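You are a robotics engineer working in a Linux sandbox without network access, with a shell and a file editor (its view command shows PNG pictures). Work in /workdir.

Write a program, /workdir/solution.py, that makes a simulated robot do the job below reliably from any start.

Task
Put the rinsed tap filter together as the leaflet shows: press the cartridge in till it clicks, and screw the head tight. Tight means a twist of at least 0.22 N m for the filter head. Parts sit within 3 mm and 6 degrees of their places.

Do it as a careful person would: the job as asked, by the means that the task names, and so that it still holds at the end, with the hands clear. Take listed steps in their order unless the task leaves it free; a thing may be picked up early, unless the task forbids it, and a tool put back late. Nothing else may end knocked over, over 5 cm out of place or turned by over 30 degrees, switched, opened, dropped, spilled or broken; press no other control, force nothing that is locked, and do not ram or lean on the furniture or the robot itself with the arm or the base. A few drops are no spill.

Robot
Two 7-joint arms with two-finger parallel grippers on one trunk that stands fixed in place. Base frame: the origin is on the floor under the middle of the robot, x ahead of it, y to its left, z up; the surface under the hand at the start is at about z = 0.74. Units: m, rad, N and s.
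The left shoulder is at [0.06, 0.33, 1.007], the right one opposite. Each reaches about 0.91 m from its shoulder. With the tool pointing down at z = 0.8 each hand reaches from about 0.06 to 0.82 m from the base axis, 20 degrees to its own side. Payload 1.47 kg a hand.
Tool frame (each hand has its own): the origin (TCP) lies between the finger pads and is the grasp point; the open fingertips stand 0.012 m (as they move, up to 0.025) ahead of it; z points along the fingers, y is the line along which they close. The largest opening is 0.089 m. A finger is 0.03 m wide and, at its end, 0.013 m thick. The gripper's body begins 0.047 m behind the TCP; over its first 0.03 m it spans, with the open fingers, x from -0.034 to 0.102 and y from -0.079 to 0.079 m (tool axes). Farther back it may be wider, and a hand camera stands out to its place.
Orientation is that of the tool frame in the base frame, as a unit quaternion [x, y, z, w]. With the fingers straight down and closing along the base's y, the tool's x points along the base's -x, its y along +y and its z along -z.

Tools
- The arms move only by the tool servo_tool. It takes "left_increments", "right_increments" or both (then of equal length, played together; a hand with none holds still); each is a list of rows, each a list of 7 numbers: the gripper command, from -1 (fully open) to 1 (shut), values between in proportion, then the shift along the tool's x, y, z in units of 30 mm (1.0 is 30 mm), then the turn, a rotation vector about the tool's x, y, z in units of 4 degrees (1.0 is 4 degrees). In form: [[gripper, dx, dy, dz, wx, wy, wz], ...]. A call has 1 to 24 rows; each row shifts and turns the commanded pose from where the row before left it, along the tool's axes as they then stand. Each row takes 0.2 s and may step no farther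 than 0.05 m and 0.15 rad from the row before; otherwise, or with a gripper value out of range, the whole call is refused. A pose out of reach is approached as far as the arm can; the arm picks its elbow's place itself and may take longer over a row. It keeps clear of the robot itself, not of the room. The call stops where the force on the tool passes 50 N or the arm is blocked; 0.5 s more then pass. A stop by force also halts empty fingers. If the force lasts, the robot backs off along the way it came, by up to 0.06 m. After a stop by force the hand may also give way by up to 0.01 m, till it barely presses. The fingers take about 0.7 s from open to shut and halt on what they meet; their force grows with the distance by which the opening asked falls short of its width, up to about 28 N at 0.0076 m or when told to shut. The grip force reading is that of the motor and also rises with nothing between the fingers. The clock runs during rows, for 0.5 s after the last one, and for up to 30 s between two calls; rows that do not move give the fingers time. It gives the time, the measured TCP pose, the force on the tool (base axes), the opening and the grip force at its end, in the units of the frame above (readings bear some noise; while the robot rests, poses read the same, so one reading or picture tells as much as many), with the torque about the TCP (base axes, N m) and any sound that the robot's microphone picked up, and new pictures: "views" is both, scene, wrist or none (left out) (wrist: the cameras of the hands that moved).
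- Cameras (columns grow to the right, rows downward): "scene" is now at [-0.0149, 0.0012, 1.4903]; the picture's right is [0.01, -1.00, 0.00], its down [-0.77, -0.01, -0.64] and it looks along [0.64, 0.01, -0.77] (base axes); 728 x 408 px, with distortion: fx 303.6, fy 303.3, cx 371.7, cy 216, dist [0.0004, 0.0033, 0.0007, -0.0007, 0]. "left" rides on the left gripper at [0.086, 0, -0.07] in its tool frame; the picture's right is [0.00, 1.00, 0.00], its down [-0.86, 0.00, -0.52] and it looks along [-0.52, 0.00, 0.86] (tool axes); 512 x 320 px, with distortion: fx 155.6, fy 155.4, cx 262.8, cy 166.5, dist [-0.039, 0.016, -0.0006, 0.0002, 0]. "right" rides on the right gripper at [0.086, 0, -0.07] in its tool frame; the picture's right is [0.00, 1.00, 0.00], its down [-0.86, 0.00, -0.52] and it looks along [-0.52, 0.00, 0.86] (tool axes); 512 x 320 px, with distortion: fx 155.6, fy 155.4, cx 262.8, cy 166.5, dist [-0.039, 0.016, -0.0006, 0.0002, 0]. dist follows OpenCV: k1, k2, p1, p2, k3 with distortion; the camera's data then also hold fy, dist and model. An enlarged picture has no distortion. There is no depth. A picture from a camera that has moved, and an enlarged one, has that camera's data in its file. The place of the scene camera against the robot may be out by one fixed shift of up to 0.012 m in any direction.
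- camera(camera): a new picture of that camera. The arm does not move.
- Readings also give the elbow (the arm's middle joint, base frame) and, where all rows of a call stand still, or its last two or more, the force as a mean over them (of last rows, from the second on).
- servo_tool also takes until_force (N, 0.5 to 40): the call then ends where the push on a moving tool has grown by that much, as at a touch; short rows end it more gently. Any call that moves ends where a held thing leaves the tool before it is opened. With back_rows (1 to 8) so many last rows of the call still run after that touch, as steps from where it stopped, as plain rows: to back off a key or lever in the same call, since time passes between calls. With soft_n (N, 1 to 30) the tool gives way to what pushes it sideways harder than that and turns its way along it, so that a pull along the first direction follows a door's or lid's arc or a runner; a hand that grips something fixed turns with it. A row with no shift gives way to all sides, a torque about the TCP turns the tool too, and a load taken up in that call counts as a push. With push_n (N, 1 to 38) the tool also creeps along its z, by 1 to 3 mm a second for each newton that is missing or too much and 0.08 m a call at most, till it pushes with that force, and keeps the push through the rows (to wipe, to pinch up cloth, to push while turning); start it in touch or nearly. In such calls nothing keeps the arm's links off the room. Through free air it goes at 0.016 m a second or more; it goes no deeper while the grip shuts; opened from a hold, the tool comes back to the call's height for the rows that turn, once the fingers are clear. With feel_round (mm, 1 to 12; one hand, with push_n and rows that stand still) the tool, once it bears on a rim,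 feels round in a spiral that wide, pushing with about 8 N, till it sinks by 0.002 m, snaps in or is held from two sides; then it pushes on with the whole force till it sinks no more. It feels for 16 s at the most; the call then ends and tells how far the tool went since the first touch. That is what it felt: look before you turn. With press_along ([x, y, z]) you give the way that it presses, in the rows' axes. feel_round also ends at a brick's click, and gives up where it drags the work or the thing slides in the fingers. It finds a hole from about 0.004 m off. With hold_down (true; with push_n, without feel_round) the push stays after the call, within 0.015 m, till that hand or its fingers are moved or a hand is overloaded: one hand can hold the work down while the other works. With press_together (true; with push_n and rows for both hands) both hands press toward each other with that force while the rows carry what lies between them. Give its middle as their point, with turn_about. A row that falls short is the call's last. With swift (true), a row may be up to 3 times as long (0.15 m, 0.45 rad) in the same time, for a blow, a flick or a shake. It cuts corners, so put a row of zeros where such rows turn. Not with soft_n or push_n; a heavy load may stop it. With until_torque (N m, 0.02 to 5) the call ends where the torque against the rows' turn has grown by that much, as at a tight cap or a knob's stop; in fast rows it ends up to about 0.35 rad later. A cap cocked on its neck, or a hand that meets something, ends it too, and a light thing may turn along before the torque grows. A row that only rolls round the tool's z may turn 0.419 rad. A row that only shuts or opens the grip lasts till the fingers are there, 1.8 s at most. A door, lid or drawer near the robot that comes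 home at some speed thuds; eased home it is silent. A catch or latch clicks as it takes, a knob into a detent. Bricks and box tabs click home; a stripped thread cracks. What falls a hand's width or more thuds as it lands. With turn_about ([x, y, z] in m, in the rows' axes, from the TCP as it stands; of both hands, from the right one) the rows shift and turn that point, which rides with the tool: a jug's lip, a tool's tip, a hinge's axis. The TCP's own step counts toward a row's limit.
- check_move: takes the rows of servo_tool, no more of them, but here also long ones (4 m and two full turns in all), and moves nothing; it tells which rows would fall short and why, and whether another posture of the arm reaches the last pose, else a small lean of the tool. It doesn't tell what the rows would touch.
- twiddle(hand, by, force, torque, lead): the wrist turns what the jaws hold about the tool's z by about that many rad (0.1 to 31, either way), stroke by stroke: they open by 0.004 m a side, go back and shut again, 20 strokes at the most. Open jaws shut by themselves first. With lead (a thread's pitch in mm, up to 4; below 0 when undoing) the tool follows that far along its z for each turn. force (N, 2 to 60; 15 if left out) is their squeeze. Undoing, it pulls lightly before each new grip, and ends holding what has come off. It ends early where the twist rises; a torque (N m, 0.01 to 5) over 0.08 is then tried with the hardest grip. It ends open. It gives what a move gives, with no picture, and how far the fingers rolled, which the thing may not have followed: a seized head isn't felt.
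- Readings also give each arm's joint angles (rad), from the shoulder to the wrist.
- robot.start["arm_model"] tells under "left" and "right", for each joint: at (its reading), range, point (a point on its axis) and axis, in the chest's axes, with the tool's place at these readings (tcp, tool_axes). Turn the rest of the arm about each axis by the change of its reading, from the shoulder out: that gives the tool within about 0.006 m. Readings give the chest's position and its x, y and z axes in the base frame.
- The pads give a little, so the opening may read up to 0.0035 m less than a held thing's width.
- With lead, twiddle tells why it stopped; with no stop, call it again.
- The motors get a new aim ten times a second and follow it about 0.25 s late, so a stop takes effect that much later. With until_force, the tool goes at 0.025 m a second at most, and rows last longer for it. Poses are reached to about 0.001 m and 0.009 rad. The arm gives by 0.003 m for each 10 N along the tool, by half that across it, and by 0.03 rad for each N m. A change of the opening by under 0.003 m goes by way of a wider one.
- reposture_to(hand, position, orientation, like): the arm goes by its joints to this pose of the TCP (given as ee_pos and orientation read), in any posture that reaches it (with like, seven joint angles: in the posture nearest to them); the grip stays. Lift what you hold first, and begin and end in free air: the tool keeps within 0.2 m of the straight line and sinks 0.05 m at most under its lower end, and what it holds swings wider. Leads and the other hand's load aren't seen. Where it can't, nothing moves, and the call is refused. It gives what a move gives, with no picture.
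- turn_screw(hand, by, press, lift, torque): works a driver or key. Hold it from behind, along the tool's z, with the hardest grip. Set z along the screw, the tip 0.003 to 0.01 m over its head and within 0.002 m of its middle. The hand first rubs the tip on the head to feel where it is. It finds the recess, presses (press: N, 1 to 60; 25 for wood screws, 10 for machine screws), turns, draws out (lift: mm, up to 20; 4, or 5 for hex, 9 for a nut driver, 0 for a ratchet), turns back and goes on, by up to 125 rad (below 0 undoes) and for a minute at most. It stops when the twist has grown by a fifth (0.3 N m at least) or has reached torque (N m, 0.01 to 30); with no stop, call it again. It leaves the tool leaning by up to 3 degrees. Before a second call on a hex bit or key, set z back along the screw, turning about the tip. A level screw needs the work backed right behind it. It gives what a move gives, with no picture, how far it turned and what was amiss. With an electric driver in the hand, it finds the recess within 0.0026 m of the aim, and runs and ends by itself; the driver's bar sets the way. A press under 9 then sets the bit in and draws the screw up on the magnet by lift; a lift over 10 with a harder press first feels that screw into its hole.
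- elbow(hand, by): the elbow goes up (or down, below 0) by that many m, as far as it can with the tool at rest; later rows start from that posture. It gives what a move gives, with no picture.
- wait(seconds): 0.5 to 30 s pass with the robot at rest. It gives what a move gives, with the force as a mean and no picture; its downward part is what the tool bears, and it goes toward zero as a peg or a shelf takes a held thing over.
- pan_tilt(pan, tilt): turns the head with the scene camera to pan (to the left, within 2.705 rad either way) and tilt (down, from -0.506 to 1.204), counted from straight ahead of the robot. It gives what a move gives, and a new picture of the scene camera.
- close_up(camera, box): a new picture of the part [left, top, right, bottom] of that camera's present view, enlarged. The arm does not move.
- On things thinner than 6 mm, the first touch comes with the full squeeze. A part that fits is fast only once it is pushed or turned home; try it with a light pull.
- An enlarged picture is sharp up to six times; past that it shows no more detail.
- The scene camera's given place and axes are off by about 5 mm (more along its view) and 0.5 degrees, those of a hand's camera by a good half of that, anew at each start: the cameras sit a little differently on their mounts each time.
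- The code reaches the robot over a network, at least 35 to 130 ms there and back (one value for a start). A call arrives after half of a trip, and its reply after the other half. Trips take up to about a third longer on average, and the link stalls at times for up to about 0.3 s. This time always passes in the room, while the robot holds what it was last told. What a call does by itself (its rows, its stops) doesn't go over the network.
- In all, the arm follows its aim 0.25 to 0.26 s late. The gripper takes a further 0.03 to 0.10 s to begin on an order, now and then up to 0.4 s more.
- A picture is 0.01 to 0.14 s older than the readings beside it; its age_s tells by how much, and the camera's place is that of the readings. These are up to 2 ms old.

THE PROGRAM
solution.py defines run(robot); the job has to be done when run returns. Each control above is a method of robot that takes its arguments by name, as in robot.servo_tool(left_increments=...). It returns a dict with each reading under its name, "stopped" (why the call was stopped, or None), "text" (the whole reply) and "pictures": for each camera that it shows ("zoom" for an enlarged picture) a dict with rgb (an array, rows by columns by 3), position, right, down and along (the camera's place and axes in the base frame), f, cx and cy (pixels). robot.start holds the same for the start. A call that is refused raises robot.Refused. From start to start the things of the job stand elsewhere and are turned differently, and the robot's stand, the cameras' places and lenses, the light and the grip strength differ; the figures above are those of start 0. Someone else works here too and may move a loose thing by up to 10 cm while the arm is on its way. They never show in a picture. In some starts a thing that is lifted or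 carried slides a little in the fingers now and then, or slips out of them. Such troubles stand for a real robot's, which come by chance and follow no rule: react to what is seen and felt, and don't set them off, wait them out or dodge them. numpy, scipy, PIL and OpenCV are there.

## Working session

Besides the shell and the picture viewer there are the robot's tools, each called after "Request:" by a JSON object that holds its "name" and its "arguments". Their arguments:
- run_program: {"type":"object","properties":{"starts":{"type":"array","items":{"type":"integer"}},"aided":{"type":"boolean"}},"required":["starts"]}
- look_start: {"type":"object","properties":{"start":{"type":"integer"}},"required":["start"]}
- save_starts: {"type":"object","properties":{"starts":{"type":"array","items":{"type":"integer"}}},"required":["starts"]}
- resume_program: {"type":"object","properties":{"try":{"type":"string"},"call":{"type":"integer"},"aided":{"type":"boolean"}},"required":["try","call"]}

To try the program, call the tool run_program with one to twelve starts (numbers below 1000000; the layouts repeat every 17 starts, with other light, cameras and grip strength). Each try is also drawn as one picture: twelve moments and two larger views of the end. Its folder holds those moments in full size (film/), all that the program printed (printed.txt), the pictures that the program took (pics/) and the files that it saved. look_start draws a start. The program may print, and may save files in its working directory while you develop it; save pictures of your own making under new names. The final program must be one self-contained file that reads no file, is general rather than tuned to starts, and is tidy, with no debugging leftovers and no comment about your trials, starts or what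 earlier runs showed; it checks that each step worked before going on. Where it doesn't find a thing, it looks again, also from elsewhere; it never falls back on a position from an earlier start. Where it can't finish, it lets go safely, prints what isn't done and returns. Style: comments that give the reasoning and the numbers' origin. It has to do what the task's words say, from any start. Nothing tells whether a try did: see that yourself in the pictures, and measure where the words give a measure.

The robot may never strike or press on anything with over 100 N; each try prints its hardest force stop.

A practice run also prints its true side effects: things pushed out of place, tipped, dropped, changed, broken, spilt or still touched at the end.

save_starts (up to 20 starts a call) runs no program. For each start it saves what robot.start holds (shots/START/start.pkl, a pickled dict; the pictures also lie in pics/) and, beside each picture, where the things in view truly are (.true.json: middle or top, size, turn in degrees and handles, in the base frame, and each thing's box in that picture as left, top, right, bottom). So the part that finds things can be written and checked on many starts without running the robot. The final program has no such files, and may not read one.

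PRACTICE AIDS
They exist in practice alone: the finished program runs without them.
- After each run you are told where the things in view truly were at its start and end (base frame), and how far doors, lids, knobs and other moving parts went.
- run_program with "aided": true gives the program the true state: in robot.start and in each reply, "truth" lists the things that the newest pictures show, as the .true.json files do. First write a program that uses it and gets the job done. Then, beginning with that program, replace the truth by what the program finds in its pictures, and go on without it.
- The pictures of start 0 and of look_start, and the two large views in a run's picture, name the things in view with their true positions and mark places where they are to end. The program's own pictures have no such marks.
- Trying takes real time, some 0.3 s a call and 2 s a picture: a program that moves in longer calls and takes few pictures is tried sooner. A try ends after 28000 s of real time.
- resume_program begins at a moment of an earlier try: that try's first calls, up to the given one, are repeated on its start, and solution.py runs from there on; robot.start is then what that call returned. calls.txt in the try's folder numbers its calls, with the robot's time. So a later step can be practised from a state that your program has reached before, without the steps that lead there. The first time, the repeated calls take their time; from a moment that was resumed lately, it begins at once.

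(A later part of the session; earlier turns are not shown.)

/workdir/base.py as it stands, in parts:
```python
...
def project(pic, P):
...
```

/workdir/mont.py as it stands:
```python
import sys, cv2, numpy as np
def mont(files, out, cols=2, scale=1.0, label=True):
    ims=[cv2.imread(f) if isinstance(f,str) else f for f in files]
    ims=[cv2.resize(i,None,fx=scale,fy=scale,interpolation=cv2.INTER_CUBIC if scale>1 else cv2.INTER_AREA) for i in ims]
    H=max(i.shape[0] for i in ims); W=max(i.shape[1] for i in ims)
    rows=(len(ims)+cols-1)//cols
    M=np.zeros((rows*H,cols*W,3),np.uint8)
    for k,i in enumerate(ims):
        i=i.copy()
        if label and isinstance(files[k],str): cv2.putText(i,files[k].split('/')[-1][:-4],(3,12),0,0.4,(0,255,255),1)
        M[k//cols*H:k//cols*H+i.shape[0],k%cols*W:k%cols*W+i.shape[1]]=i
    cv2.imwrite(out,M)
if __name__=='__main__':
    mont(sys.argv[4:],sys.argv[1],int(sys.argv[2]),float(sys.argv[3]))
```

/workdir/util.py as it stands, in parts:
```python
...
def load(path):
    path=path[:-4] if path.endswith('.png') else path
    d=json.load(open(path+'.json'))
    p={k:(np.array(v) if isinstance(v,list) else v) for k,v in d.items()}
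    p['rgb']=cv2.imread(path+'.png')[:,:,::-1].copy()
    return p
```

Request:
{"name": "run_program", "arguments": {"starts": [0,1,2,3,4,6,8,14], "aided": true}}

```text
start 0: the program ran to its end; ended at 70 s after 48 calls; force stops 0; side effects: none; picture: runs/012_start0/film.png
truly, at the start (base frame, m): mesh sleeve middle [0.702, -0.074, 0.759], turned -92.0 degrees; sealing ring middle [0.51, -0.18, 0.76], turned -90.0 degrees; filter cartridge middle [0.526, 0.173, 0.755], turned -1.0 degrees; filter head middle [0.642, -0.208, 0.778], turned 6.0 degrees; filter bowl middle [0.555, -0.06, 0.782], turned -90.0 degrees; steel plate middle [0.555, -0.06, 0.751], turned -90.0 degrees
truly, at the end (base frame, m): mesh sleeve middle [0.702, -0.074, 0.759], turned -92.0 degrees; sealing ring middle [0.51, -0.18, 0.76], turned -90.0 degrees; filter cartridge middle [0.526, 0.173, 0.755], turned -1.0 degrees; filter head middle [0.642, -0.208, 0.778], turned 6.0 degrees

start 1: the program ran to its end; ended at 39 s after 26 calls; force stops 0; side effects: none; picture: runs/012_start1/film.png
truly, at the start (base frame, m): mesh sleeve middle [0.599, 0.181, 0.759], turned -179.0 degrees; sealing ring middle [0.61, -0.18, 0.76], turned -90.0 degrees; filter cartridge middle [0.519, -0.17, 0.781], turned 2.0 degrees; filter head middle [0.524, 0.041, 0.774], turned 141.0 degrees; filter bowl middle [0.655, -0.06, 0.782], turned -90.0 degrees; steel plate middle [0.655, -0.06, 0.751], turned -90.0 degrees
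truly, at the end (base frame, m): mesh sleeve middle [0.599, 0.181, 0.759], turned -179.0 degrees; sealing ring middle [0.61, -0.18, 0.76], turned -90.0 degrees; filter cartridge middle [0.519, -0.17, 0.781], turned 2.0 degrees; filter head middle [0.524, 0.041, 0.774], turned 141.0 degrees
right bowl head pan, tilt: [0.101, 0.881]

start 2: the program ran to its end; ended at 69 s after 48 calls; force stops 0; side effects: none; picture: runs/012_start2/film.png
truly, at the start (base frame, m): mesh sleeve middle [0.567, 0.072, 0.786], turned 73.0 degrees; sealing ring middle [0.56, -0.13, 0.76], turned -90.0 degrees; filter cartridge middle [0.76, -0.051, 0.755], turned -91.0 degrees; filter head middle [0.469, -0.011, 0.773], turned 66.0 degrees; filter bowl middle [0.605, -0.01, 0.782], turned -90.0 degrees; steel plate middle [0.605, -0.01, 0.751], turned -90.0 degrees
truly, at the end (base frame, m): mesh sleeve middle [0.567, 0.072, 0.786], turned 73.0 degrees; sealing ring middle [0.56, -0.13, 0.76], turned -90.0 degrees; filter cartridge middle [0.76, -0.051, 0.755], turned -91.0 degrees; filter head middle [0.469, -0.011, 0.773], turned 66.0 degrees

start 3: the program ran to its end; ended at 65 s after 48 calls; force stops 0; side effects: none; picture: runs/012_start3/film.png
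truly, at the start (base frame, m): mesh sleeve middle [0.462, 0.182, 0.786], turned 161.0 degrees; sealing ring middle [0.51, -0.08, 0.76], turned -90.0 degrees; filter cartridge middle [0.661, 0.01, 0.791], turned 138.0 degrees; filter head middle [0.416, -0.039, 0.768], turned -60.0 degrees; filter bowl middle [0.555, 0.04, 0.782], turned -90.0 degrees; steel plate middle [0.555, 0.04, 0.751], turned -90.0 degrees
truly, at the end (base frame, m): mesh sleeve middle [0.462, 0.182, 0.786], turned 161.0 degrees; sealing ring middle [0.51, -0.08, 0.76], turned -90.0 degrees; filter cartridge middle [0.661, 0.01, 0.791], turned 138.0 degrees; filter head middle [0.416, -0.039, 0.768], turned -60.0 degrees

start 4: the program ran to its end; ended at 53 s after 48 calls; force stops 0; side effects: none; picture: runs/012_start4/film.png
truly, at the start (base frame, m): mesh sleeve middle [0.364, 0.027, 0.776], turned 29.0 degrees; sealing ring middle [0.46, -0.18, 0.76], turned -90.0 degrees; filter cartridge middle [0.578, -0.255, 0.781], turned 66.0 degrees; filter head middle [0.366, -0.205, 0.773], turned -61.0 degrees; filter bowl middle [0.505, -0.06, 0.782], turned -90.0 degrees; steel plate middle [0.505, -0.06, 0.751], turned -90.0 degrees
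truly, at the end (base frame, m): mesh sleeve middle [0.364, 0.027, 0.776], turned 29.0 degrees; sealing ring middle [0.46, -0.18, 0.76], turned -90.0 degrees; filter cartridge middle [0.578, -0.255, 0.781], turned 66.0 degrees; filter head middle [0.366, -0.205, 0.773], turned -61.0 degrees; filter bowl middle [0.505, -0.06, 0.782], turned -90.0 degrees
right bowl head pan, tilt: [-0.103, 0.965]
right bowl head pan, tilt: [-0.103, 0.965]
right bowl head pan, tilt: [-0.103, 0.965]
right filter cartridge head pan, tilt: [-0.103, 0.965]
right filter head head pan, tilt: [-0.103, 0.965]
right sealing ring head pan, tilt: [-0.103, 0.965]

start 6: the program ran to its end; ended at 72 s after 48 calls; force stops 0; side effects: none; picture: runs/012_start6/film.png
truly, at the start (base frame, m): mesh sleeve middle [0.44, -0.1, 0.759], turned 95.0 degrees; sealing ring middle [0.56, -0.13, 0.76], turned -90.0 degrees; filter cartridge middle [0.605, 0.138, 0.791], turned 91.0 degrees; filter head middle [0.753, 0.083, 0.768], turned 169.0 degrees; filter bowl middle [0.605, -0.01, 0.782], turned -90.0 degrees; steel plate middle [0.605, -0.01, 0.751], turned -90.0 degrees
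truly, at the end (base frame, m): mesh sleeve middle [0.44, -0.1, 0.759], turned 95.0 degrees; sealing ring middle [0.56, -0.13, 0.76], turned -90.0 degrees; filter cartridge middle [0.605, 0.138, 0.791], turned 91.0 degrees; filter head middle [0.753, 0.083, 0.768], turned 169.0 degrees

start 8: the program ran to its end; ended at 68 s after 48 calls; force stops 0; side effects: none; picture: runs/012_start8/film.png
truly, at the start (base frame, m): mesh sleeve middle [0.703, 0.104, 0.786], turned 164.0 degrees; sealing ring middle [0.56, -0.03, 0.76], turned -90.0 degrees; filter cartridge middle [0.553, -0.119, 0.781], turned 13.0 degrees; filter head middle [0.69, 0.033, 0.778], turned 86.0 degrees; filter bowl middle [0.605, 0.09, 0.782], turned -90.0 degrees; steel plate middle [0.605, 0.09, 0.751], turned -90.0 degrees
truly, at the end (base frame, m): mesh sleeve middle [0.703, 0.104, 0.786], turned 164.0 degrees; sealing ring middle [0.56, -0.03, 0.76], turned -90.0 degrees; filter cartridge middle [0.553, -0.119, 0.781], turned 13.0 degrees; filter head middle [0.69, 0.033, 0.778], turned 86.0 degrees
right bowl head pan, tilt: [-0.047, 0.831]

start 14: the program ran to its end; ended at 71 s after 48 calls; force stops 0; side effects: none; picture: runs/012_start14/film.png
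truly, at the start (base frame, m): mesh sleeve middle [0.689, 0.096, 0.786], turned -115.0 degrees; sealing ring middle [0.56, -0.13, 0.76], turned -90.0 degrees; filter cartridge middle [0.733, -0.02, 0.781], turned 160.0 degrees; filter head middle [0.675, -0.178, 0.778], turned -77.0 degrees; filter bowl middle [0.605, -0.01, 0.782], turned -90.0 degrees; steel plate middle [0.605, -0.01, 0.751], turned -90.0 degrees
truly, at the end (base frame, m): mesh sleeve middle [0.689, 0.096, 0.786], turned -115.0 degrees; sealing ring middle [0.56, -0.13, 0.76], turned -90.0 degrees; filter cartridge middle [0.733, -0.02, 0.781], turned 160.0 degrees; filter head middle [0.675, -0.178, 0.778], turned -77.0 degrees
```

```bash
cd /workdir; ls runs/*/data.pkl; cat runs/01[2-9]*/printed.txt
```

```text
runs/012_start0/data.pkl
runs/012_start1/data.pkl
runs/012_start14/data.pkl
runs/012_start2/data.pkl
runs/012_start3/data.pkl
runs/012_start4/data.pkl
runs/012_start6/data.pkl
runs/012_start8/data.pkl
right bowl head pan, tilt: [0.101, 0.881]
right bowl head pan, tilt: [-0.103, 0.965]
right bowl head pan, tilt: [-0.103, 0.965]
right bowl head pan, tilt: [-0.103, 0.965]
right filter cartridge head pan, tilt: [-0.103, 0.965]
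right filter head head pan, tilt: [-0.103, 0.965]
right sealing ring head pan, tilt: [-0.103, 0.965]
right bowl head pan, tilt: [-0.047, 0.831]
```

```bash
cd /workdir; python3 - <<'EOF'
import pickle, numpy as np, cv2
from mont import mont
ims=[]
for s in (0,2,3,4,6,8,14):
    D=pickle.load(open(f'runs/012_start{s}/data.pkl','rb'))
    ims+= [d['pic']['rgb'][:,:,::-1] for d in D['data'] if d['what'] not in('all','zoom')][::3][:7]
mont(ims,'pics/a.png',7,0.42)
for s in (0,4):
    D=pickle.load(open(f'runs/012_start{s}/data.pkl','rb'))
    for d in D['data']:
        if 'tool' in d: print(s,d['cam'],d['what'],d['tool'][0],np.round(d['tool'][1][:,2],2),d['q'],d['elbow'])
EOF
```

```text
0 right bowl [ 0.5772 -0.0596  1.0373] [ 0.  0. -1.] [1.033, 0.476, -0.764, 1.333, 0.325, 1.457, -2.852] [0.1756, -0.2057, 1.2533]
0 right bowl [ 0.5404 -0.0591  0.8941] [ 0.  0. -1.] [1.145, 0.436, -0.726, 1.806, 0.335, 1.026, -2.854] [0.159, -0.1973, 1.2542]
0 right bowl [ 0.5341 -0.0965  0.8955] [-0.    0.34 -0.94] [0.195, 0.204, 0.164, 2.059, 0.412, 0.803, -3.067] [0.1656, -0.2985, 1.2838]
0 right bowl [ 0.555  -0.0423  0.8941] [-0. -0. -1.] [0.564, 0.41, -0.042, 1.712, 0.017, 1.021, -1.051] [0.2056, -0.2446, 1.2565]
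0 right bowl [ 0.538  -0.0558  0.9042] [ 0.34 -0.   -0.94] [0.831, 0.171, -0.272, 2.133, -0.264, 0.562, 0.599] [0.1366, -0.2668, 1.2857]
0 right bowl [ 0.5552 -0.1024  0.939 ] [ 0. -0. -1.] [0.515, 0.272, -0.093, 1.78, 0.026, 1.089, -1.154] [0.174, -0.2706, 1.2767]
0 right mesh sleeve [ 0.6261 -0.0734  0.8664] [ 0.34 -0.   -0.94] [0.415, 0.431, 0.042, 1.874, -0.33, 0.548, -2.429] [0.2129, -0.2617, 1.25]
0 right mesh sleeve [ 0.6465 -0.0432  0.8737] [ 0.34 -0.01 -0.94] [0.656, 0.524, -0.192, 1.721, -0.127, 0.609, -1.319] [0.2177, -0.223, 1.236]
0 right filter head [ 0.6083 -0.2064  0.9066] [ 0.  0. -1.] [0.136, 0.36, 0.098, 1.752, -0.04, 1.03, -2.901] [0.2083, -0.3058, 1.2642]
0 right filter head [ 0.6299 -0.1766  0.9064] [-0.  0. -1.] [0.344, 0.459, -0.101, 1.604, 0.056, 1.086, -1.693] [0.2275, -0.2715, 1.2443]
0 right sealing ring [ 0.4758 -0.181   0.8887] [ 0.  0. -1.] [0.279, 0.009, 0.065, 2.271, 0.002, 0.859, -2.798] [0.112, -0.3117, 1.297]
0 right sealing ring [ 0.4975 -0.1493  0.8894] [-0. -0. -1.] [0.333, 0.106, 0.061, 2.147, -0.01, 0.888, -1.524] [0.1397, -0.3001, 1.2949]
0 left bowl [ 0.5756 -0.0621  1.0368] [ 0.  0. -1.] [0.782, 0.733, -0.283, 0.81, 0.188, 1.618, -2.564] [0.2339, 0.1753, 1.1922]
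0 left bowl [ 0.5368 -0.0588  0.8923] [ 0.  0. -1.] [0.918, 0.578, -0.305, 1.489, 0.185, 1.105, -2.567] [0.195, 0.1778, 1.2239]
0 left bowl [ 0.533  -0.0223  0.8967] [ 0.   -0.34 -0.94] [0.771, 0.36, -0.241, 1.855, 0.531, 0.815, -2.932] [0.1784, 0.2327, 1.2629]
0 left bowl [ 0.5551 -0.0774  0.8922] [-0.  0. -1.] [1.049, 0.726, -0.536, 1.316, 0.374, 1.201, -1.084] [0.1964, 0.1462, 1.1943]
0 left bowl [ 0.5388 -0.0638  0.9036] [ 0.34  0.   -0.94] [1.6, 0.644, -1.005, 1.791, 0.433, 0.738, 0.309] [0.0969, 0.1308, 1.2237]
0 left bowl [ 0.5561 -0.0173  0.9383] [-0. -0. -1.] [1.079, 0.565, -0.63, 1.461, 0.346, 1.227, -1.169] [0.1781, 0.1724, 1.2306]
0 left filter cartridge [0.4927 0.1721 0.8825] [ 0.   -0.01 -1.  ] [0.895, 0.089, -0.555, 2.21, 0.066, 0.853, -2.843] [0.1257, 0.2933, 1.296]
0 left filter cartridge [0.515  0.1428 0.8825] [-0. -0. -1.] [1.026, 0.216, -0.665, 2.082, 0.173, 0.895, -1.656] [0.1391, 0.2586, 1.2807]
4 right bowl [ 0.5283 -0.0599  1.0376] [-0. -0. -1.] [-1.611, -0.988, 1.388, 1.494, 0.99, 1.768, 3.063] [0.121, -0.0939, 1.1754]
4 right bowl [ 0.4864 -0.0594  0.8941] [ 0.  0. -1.] [-1.381, -1.164, 1.473, 1.923, 1.157, 1.518, 2.971] [0.0611, -0.057, 1.1267]
4 right bowl [ 0.4824 -0.0965  0.8962] [ 0.01  0.34 -0.94] [-1.398, -1.0, 1.445, 2.155, 1.347, 1.497, 2.704] [0.0691, -0.083, 1.1702]
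4 right bowl [ 0.4854 -0.0851  0.8939] [ 0.04  0.27 -0.96] [-1.417, -1.358, 1.323, 2.133, 1.532, 1.735, 3.063] [0.0643, -0.0395, 1.082]
4 right bowl [ 0.4859 -0.0848  0.8939] [ 0.05  0.28 -0.96] [-1.421, -1.356, 1.325, 2.131, 1.532, 1.735, 3.063] [0.0685, -0.0405, 1.0831]
4 right bowl [ 0.4859 -0.0848  0.8939] [ 0.05  0.28 -0.96] [-1.419, -1.356, 1.325, 2.131, 1.532, 1.735, 3.063] [0.0685, -0.0405, 1.0831]
4 right filter cartridge [ 0.5442 -0.2549  0.9083] [ 0.  0. -1.] [-1.789, -1.351, 1.321, 1.953, 1.271, 1.712, 2.491] [0.1694, -0.0644, 1.0859]
4 right filter cartridge [ 0.5551 -0.2404  0.9073] [ 0.  0. -1.] [-1.93, -1.695, 1.105, 1.89, 1.548, 2.051, 3.063] [0.2082, -0.0744, 0.9965]
4 right filter head [ 0.332  -0.2061  0.8995] [-0.  0. -1.] [-1.264, -1.902, 1.0, 2.566, 1.264, 2.159, 2.457] [0.0163, -0.0446, 0.9406]
4 right filter head [ 0.3428 -0.1905  0.9008] [-0. -0. -1.] [-1.365, -2.018, 0.944, 2.508, 1.34, 2.295, 3.058] [0.0454, -0.0481, 0.9081]
4 right sealing ring [ 0.4281 -0.1801  0.8861] [-0.    0.01 -1.  ] [-1.403, -1.669, 1.175, 2.299, 1.379, 1.936, 2.567] [0.0611, -0.0311, 0.999]
4 right sealing ring [ 0.4372 -0.1681  0.8859] [ 0. -0. -1.] [-1.557, -1.948, 1.03, 2.248, 1.552, 2.217, 3.067] [0.1012, -0.0485, 0.9258]
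4 left bowl [ 0.5285 -0.0605  1.0359] [ 0.  0. -1.] [0.794, 0.501, -0.148, 1.171, 0.07, 1.475, -2.484] [0.1965, 0.2022, 1.2374]
4 left bowl [ 0.4875 -0.0602  0.8947] [ 0.  0. -1.] [0.826, 0.429, -0.101, 1.684, 0.049, 1.028, -2.435] [0.1799, 0.2078, 1.2534]
4 left bowl [ 0.4825 -0.022   0.8962] [ 0.   -0.34 -0.94] [0.623, 0.222, -0.01, 2.047, 0.44, 0.714, -2.843] [0.1536, 0.2631, 1.2813]
4 left bowl [ 0.5046 -0.0782  0.8934] [ 0.  0. -1.] [0.984, 0.536, -0.305, 1.55, 0.171, 1.086, -0.932] [0.181, 0.1774, 1.2343]
4 left bowl [ 0.4879 -0.0639  0.9032] [ 0.34  0.   -0.94] [1.504, 0.379, -0.75, 1.958, 0.002, 0.66, 0.646] [0.1056, 0.1896, 1.267]
4 left bowl [ 0.5047 -0.0178  0.9379] [-0.   -0.01 -1.  ] [1.038, 0.368, -0.443, 1.688, 0.178, 1.124, -1.026] [0.1577, 0.2126, 1.2625]
4 left mesh sleeve [0.3298 0.0271 0.9034] [ 0. -0. -1.] [1.093, -0.136, -0.244, 2.379, -0.045, 0.892, -2.265] [0.0765, 0.3251, 1.3035]
4 left mesh sleeve [ 0.3527 -0.0046  0.9036] [-0.  0. -1.] [1.025, -0.003, -0.171, 2.238, 0.0, 0.909, -1.063] [0.0943, 0.2894, 1.3003]
```

View /workdir/pics/a.png

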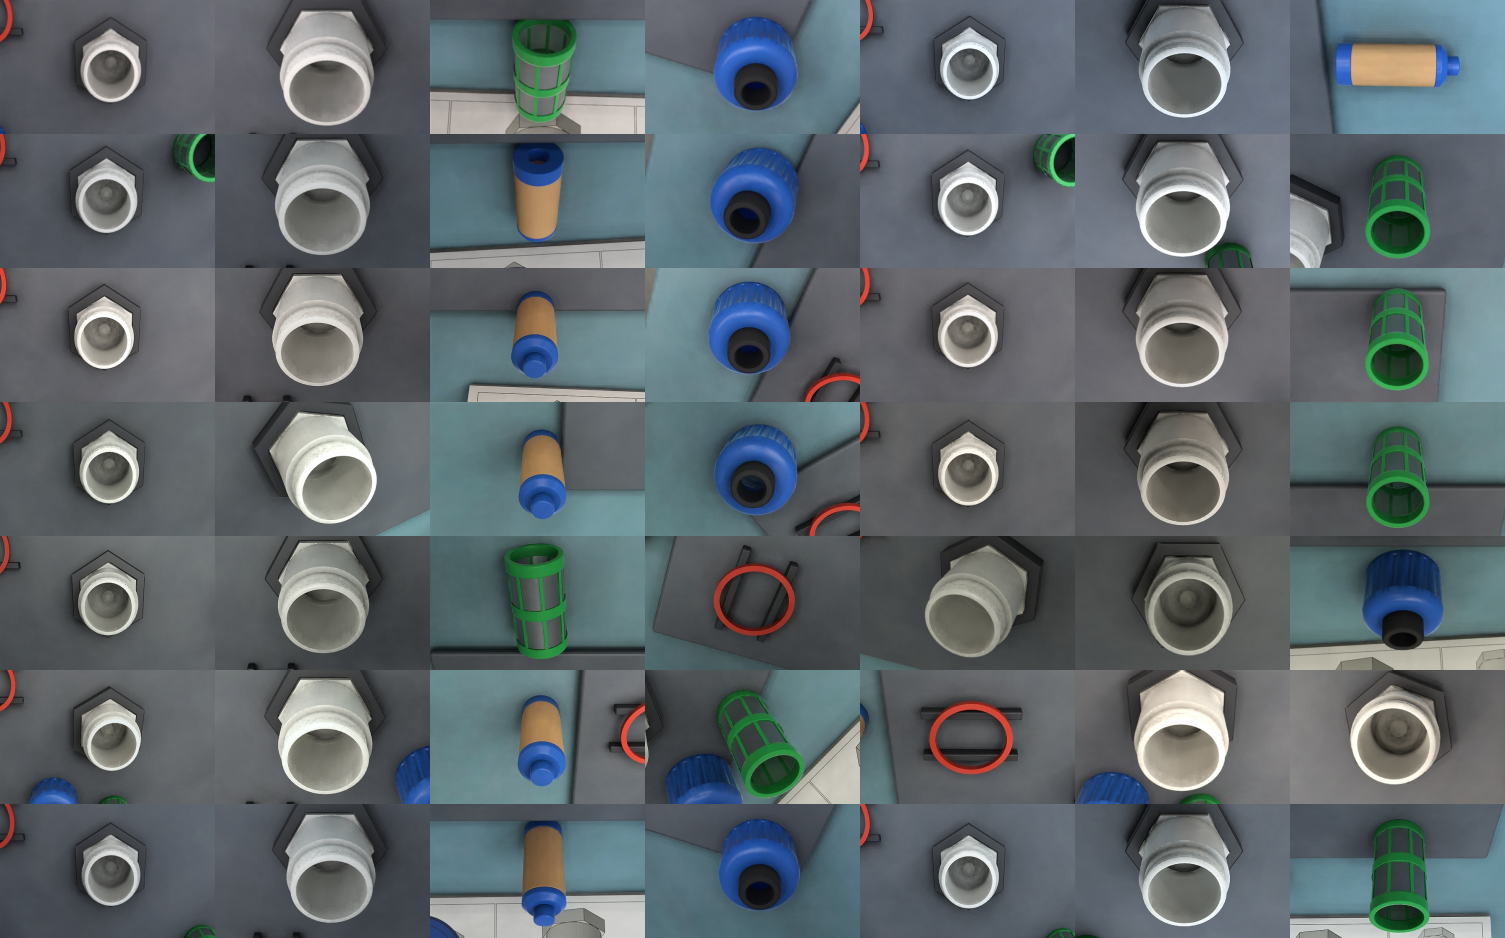

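```bash
cd /workdir; python3 - <<'EOF'
import pickle, numpy as np, cv2
from base import project
for i in range(17):
    s=pickle.load(open(f'shots/{i}/start.pkl','rb'))
    print(i, s['left_joint angles'], s['right_joint angles'], s['right_elbow'], [round(s['pictures'][c]['f']) for c in ('scene','left','right')], s['pictures']['left']['dist'], s['pictures']['scene']['position'])
print()
def samp(pic,P):
    u,v=project(pic,P); u=int(round(u)); v=int(round(v))
    if not(2<u<pic['rgb'].shape[1]-2 and 2<v<pic['rgb'].shape[0]-2): return None
    return pic['rgb'][v-2:v+3,u-2:u+3].reshape(-1,3).mean(0)
for s in (0,2,3,4,6,8,14):
    D=pickle.load(open(f'runs/012_start{s}/data.pkl','rb'))
    b=np.array(D['T']['filter bowl']['centre'])
    for d in D['data']:
        if d['what'] in('all','zoom'):
            out=[]
            for off in ([-0.07,0.03,-0.032],[0.0,0.15,-0.032],[-0.06,0.3,-0.042],[-0.1,-0.3,-0.042]):
                c=samp(d['pic'],b+off)
                if c is not None: out.append(f'{c.round()} {np.log(c[0]/c[1]):.2f} {np.log(c[2]/c[1]):.2f}')
            print(s,d['cam'],d['what'],' | '.join(out))
EOF
```

```text
0 [0.874, -0.281, -0.204, 1.946, -0.056, 1.471, -2.457] [1.044, -0.572, -0.393, 2.091, -0.208, 1.587, -2.435] [0.019, -0.4405, 1.2788] [304, 156, 156] [-0.039   0.016  -0.0006  0.0002  0.    ] [-1.4900e-02  1.2000e-03  1.4903e+00]
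1 [0.679, -0.3, -0.262, 2.164, -0.08, 1.269, -2.69] [1.454, -0.466, -0.843, 2.016, -0.346, 1.456, -2.433] [0.0849, -0.4342, 1.285] [336, 156, 156] [-0.039   0.016  -0.0006  0.0002  0.    ] [-0.0159  0.0087  1.4895]
2 [0.691, -0.244, -0.243, 2.094, -0.061, 1.285, -2.669] [1.065, -0.552, -0.403, 2.089, -0.208, 1.567, -2.426] [0.0228, -0.4377, 1.283] [348, 156, 156] [-0.039   0.016  -0.0006  0.0002  0.    ] [-0.0164 -0.0035  1.4884]
3 [0.689, -0.278, -0.253, 2.098, -0.072, 1.312, -2.679] [1.428, -0.468, -0.869, 2.154, -0.363, 1.319, -2.433] [0.0857, -0.4386, 1.2844] [335, 156, 156] [-0.039   0.016  -0.0006  0.0002  0.    ] [-0.0233  0.0175  1.4824]
4 [0.571, -0.115, 0.155, 1.922, 0.019, 1.333, -2.421] [-0.99, -0.56, 0.721, 2.161, 0.361, 1.429, 2.738] [0.02, -0.2098, 1.2768] [271, 156, 156] [-0.039   0.016  -0.0006  0.0002  0.    ] [-0.0218 -0.0083  1.4824]
5 [0.824, -0.236, -0.145, 1.88, -0.033, 1.496, -2.457] [1.585, -0.677, -0.899, 2.075, -0.513, 1.536, -2.313] [0.1006, -0.4868, 1.2579] [347, 156, 156] [-0.039   0.016  -0.0006  0.0002  0.    ] [-0.015   0.002   1.4903]
6 [1.265, -0.435, -0.717, 2.044, -0.283, 1.44, -2.508] [1.016, -0.401, -0.349, 2.033, -0.134, 1.489, -2.438] [0.0402, -0.3985, 1.2946] [308, 156, 156] [-0.039   0.016  -0.0006  0.0002  0.    ] [-0.0191  0.0103  1.4858]
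7 [1.058, -0.421, -0.382, 2.012, -0.154, 1.524, -2.428] [1.714, -0.728, -1.03, 1.96, -0.606, 1.604, -2.342] [0.1301, -0.4979, 1.2459] [347, 156, 156] [-0.039   0.016  -0.0006  0.0002  0.    ] [-0.0177 -0.0076  1.4872]
8 [0.695, -0.248, -0.241, 2.025, -0.059, 1.358, -2.669] [1.059, -0.506, -0.396, 2.068, -0.188, 1.545, -2.428] [0.0302, -0.4264, 1.2875] [271, 156, 156] [-0.039   0.016  -0.0006  0.0002  0.    ] [-0.0125 -0.0042  1.4938]
9 [1.066, -0.433, -0.393, 2.056, -0.162, 1.491, -2.421] [1.075, -0.518, -0.408, 2.073, -0.199, 1.55, -2.421] [0.0297, -0.4322, 1.2875] [330, 156, 156] [-0.039   0.016  -0.0006  0.0002  0.    ] [-0.0163 -0.0073  1.4889]
10 [0.667, -0.325, -0.251, 2.026, -0.08, 1.431, -2.704] [1.473, -0.431, -0.862, 2.004, -0.326, 1.435, -2.436] [0.09, -0.4255, 1.2852] [316, 156, 156] [-0.039   0.016  -0.0006  0.0002  0.    ] [-0.0168  0.0041  1.4879]
11 [0.695, -0.255, -0.246, 2.051, -0.063, 1.34, -2.67] [1.388, -0.565, -0.782, 2.039, -0.387, 1.529, -2.435] [0.0742, -0.4607, 1.2734] [285, 156, 156] [-0.039   0.016  -0.0006  0.0002  0.    ] [-0.0205 -0.0457  1.4999]
12 [0.63, -0.426, -0.267, 2.087, -0.11, 1.468, -2.744] [1.042, -0.44, -0.38, 2.1, -0.161, 1.457, -2.428] [0.0366, -0.411, 1.2943] [277, 156, 156] [-0.039   0.016  -0.0006  0.0002  0.    ] [-0.0181 -0.0044  1.4865]
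13 [0.866, -0.234, -0.389, 2.1, -0.093, 1.26, -2.627] [1.136, -0.48, -0.674, 2.238, -0.304, 1.302, -2.538] [0.045, -0.4341, 1.2848] [279, 156, 156] [-0.039   0.016  -0.0006  0.0002  0.    ] [-0.0178  0.0025  1.4866]
14 [0.859, -0.222, -0.368, 1.99, -0.08, 1.36, -2.625] [1.525, -0.841, -0.801, 2.089, -0.569, 1.691, -2.295] [0.0904, -0.5258, 1.2298] [310, 156, 156] [-0.039   0.016  -0.0006  0.0002  0.    ] [-0.0124 -0.0065  1.4942]
15 [0.866, -0.265, -0.19, 1.946, -0.051, 1.457, -2.454] [-1.785, -0.45, 1.478, 1.805, 0.456, 1.398, 2.74] [0.1366, -0.2207, 1.2741] [265, 156, 156] [-0.039   0.016  -0.0006  0.0002  0.    ] [-2.1500e-02  3.0000e-04  1.4822e+00]
16 [1.066, -0.504, -0.401, 2.075, -0.19, 1.538, -2.424] [1.354, -0.625, -0.773, 2.121, -0.422, 1.504, -2.426] [0.0665, -0.475, 1.2686] [336, 156, 156] [-0.039   0.016  -0.0006  0.0002  0.    ] [-0.0125 -0.0026  1.4937]

0 scene all [71. 74. 83.] -0.04 0.11 | [78. 81. 89.] -0.04 0.10 | [ 93. 123. 137.] -0.28 0.11 | [ 80. 104. 115.] -0.27 0.10
0 scene zoom [74. 77. 86.] -0.04 0.11 | [79. 83. 91.] -0.05 0.10 | [ 94. 126. 139.] -0.29 0.10 | [ 83. 110. 121.] -0.28 0.09
0 right all [ 94.  96. 103.] -0.02 0.07 | [ 97.  98. 106.] -0.01 0.08 | [120. 147. 158.] -0.20 0.07 | [ 84. 108. 116.] -0.25 0.07
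0 left all [ 87.  96. 108.] -0.09 0.12 | [ 86.  94. 106.] -0.09 0.12 | [112. 148. 167.] -0.28 0.12 | [ 88. 122. 137.] -0.32 0.12
2 scene all [91. 92. 98.] -0.01 0.06 | [ 99. 101. 107.] -0.02 0.06 | [124. 157. 168.] -0.24 0.07 | [106. 136. 143.] -0.25 0.06
2 scene zoom [ 96.  96. 104.] -0.01 0.08 | [104. 105. 111.] -0.01 0.05 | [129. 163. 174.] -0.23 0.06 | [111. 142. 150.] -0.24 0.05
2 right all [ 96. 101. 109.] -0.05 0.07 | [100. 104. 113.] -0.04 0.08 | [128. 158. 172.] -0.21 0.08 | [ 85. 114. 124.] -0.29 0.09
2 left all [ 98. 105. 114.] -0.07 0.08 | [106. 112. 122.] -0.05 0.09 | [144. 179. 197.] -0.22 0.09 | [103. 138. 152.] -0.29 0.10
3 scene all [86. 84. 87.] 0.02 0.03 | [86. 92. 87.] -0.06 -0.05 | [113. 138. 142.] -0.19 0.03 | [ 97. 120. 122.] -0.21 0.02
3 scene zoom [94. 91. 94.] 0.03 0.02 | [97. 93. 95.] 0.04 0.03 | [122. 147. 151.] -0.19 0.02
3 right all [107. 108. 111.] -0.01 0.03 | [109. 109. 113.] 0.00 0.04 | [136. 161. 169.] -0.17 0.05 | [ 92. 118. 123.] -0.24 0.04
3 left all [100. 101. 104.] -0.01 0.03 | [102. 101. 105.] 0.00 0.04 | [141. 166. 174.] -0.17 0.04 | [103. 132. 138.] -0.25 0.04
4 scene all [67. 74. 80.] -0.10 0.07 | [71. 77. 83.] -0.09 0.07 | [ 88. 122. 133.] -0.33 0.08 | [ 75. 104. 112.] -0.32 0.07
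4 scene zoom [69. 77. 83.] -0.10 0.08 | [73. 80. 86.] -0.09 0.07 | [ 93. 129. 141.] -0.33 0.09 | [ 77. 107. 114.] -0.33 0.07
4 right all [ 97. 102. 105.] -0.05 0.02 | [ 99. 104. 107.] -0.05 0.03 | [127. 164. 170.] -0.25 0.04 | [ 92. 121. 124.] -0.28 0.02
4 left all [87. 88. 89.] -0.02 0.01 | [89. 90. 91.] -0.01 0.02 | [116. 142. 145.] -0.20 0.02 | [ 81. 103. 104.] -0.24 0.01
6 scene all [90. 95. 93.] -0.05 -0.02 | [93. 76. 63.] 0.20 -0.18 | [114. 149. 149.] -0.27 0.00 | [ 90. 116. 115.] -0.26 -0.01
6 scene zoom [ 97. 102. 100.] -0.05 -0.02 | [123.  94.  65.] 0.27 -0.38 | [121. 158. 158.] -0.26 -0.00 | [ 97. 126. 125.] -0.26 -0.00
6 right all [115. 121. 121.] -0.05 0.00 | [86. 65. 41.] 0.28 -0.45 | [124. 159. 164.] -0.25 0.03 | [ 84. 111. 114.] -0.27 0.03
6 left all [ 97. 100.  98.] -0.03 -0.02 | [78. 58. 36.] 0.30 -0.47 | [121. 156. 157.] -0.25 0.01 | [ 89. 115. 115.] -0.26 -0.00
8 scene all [81. 80. 80.] 0.00 -0.00 | [83. 81. 81.] 0.02 -0.00 | [107. 133. 134.] -0.22 0.01 | [ 92. 114. 113.] -0.22 -0.00
8 scene zoom [87. 87. 86.] -0.00 -0.01 | [88. 87. 86.] 0.01 -0.01 | [112. 138. 140.] -0.21 0.01 | [ 99. 124. 123.] -0.23 -0.01
8 right all [108. 112. 114.] -0.04 0.01 | [100. 103. 105.] -0.03 0.02 | [133. 165. 171.] -0.21 0.04 | [ 96. 124. 127.] -0.26 0.02
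8 left all [97. 96. 96.] 0.01 -0.01 | [102. 100. 100.] 0.02 0.01 | [132. 155. 158.] -0.17 0.02 | [100. 126. 127.] -0.23 0.01
14 scene all [64. 74. 84.] -0.14 0.13 | [67. 77. 87.] -0.14 0.12 | [ 83. 119. 136.] -0.37 0.13 | [ 73. 106. 119.] -0.37 0.12
14 scene zoom [67. 76. 87.] -0.13 0.14 | [69. 79. 90.] -0.14 0.12 | [ 86. 124. 141.] -0.37 0.12 | [ 76. 109. 122.] -0.36 0.12
14 right all [ 91.  98. 107.] -0.08 0.08 | [ 89.  95. 104.] -0.06 0.09 | [112. 145. 158.] -0.26 0.08 | [ 84. 113. 122.] -0.29 0.08
14 left all [ 85.  92. 100.] -0.09 0.08 | [ 86.  93. 102.] -0.08 0.09 | [111. 149. 163.] -0.29 0.09 | [ 86. 118. 128.] -0.31 0.08
```

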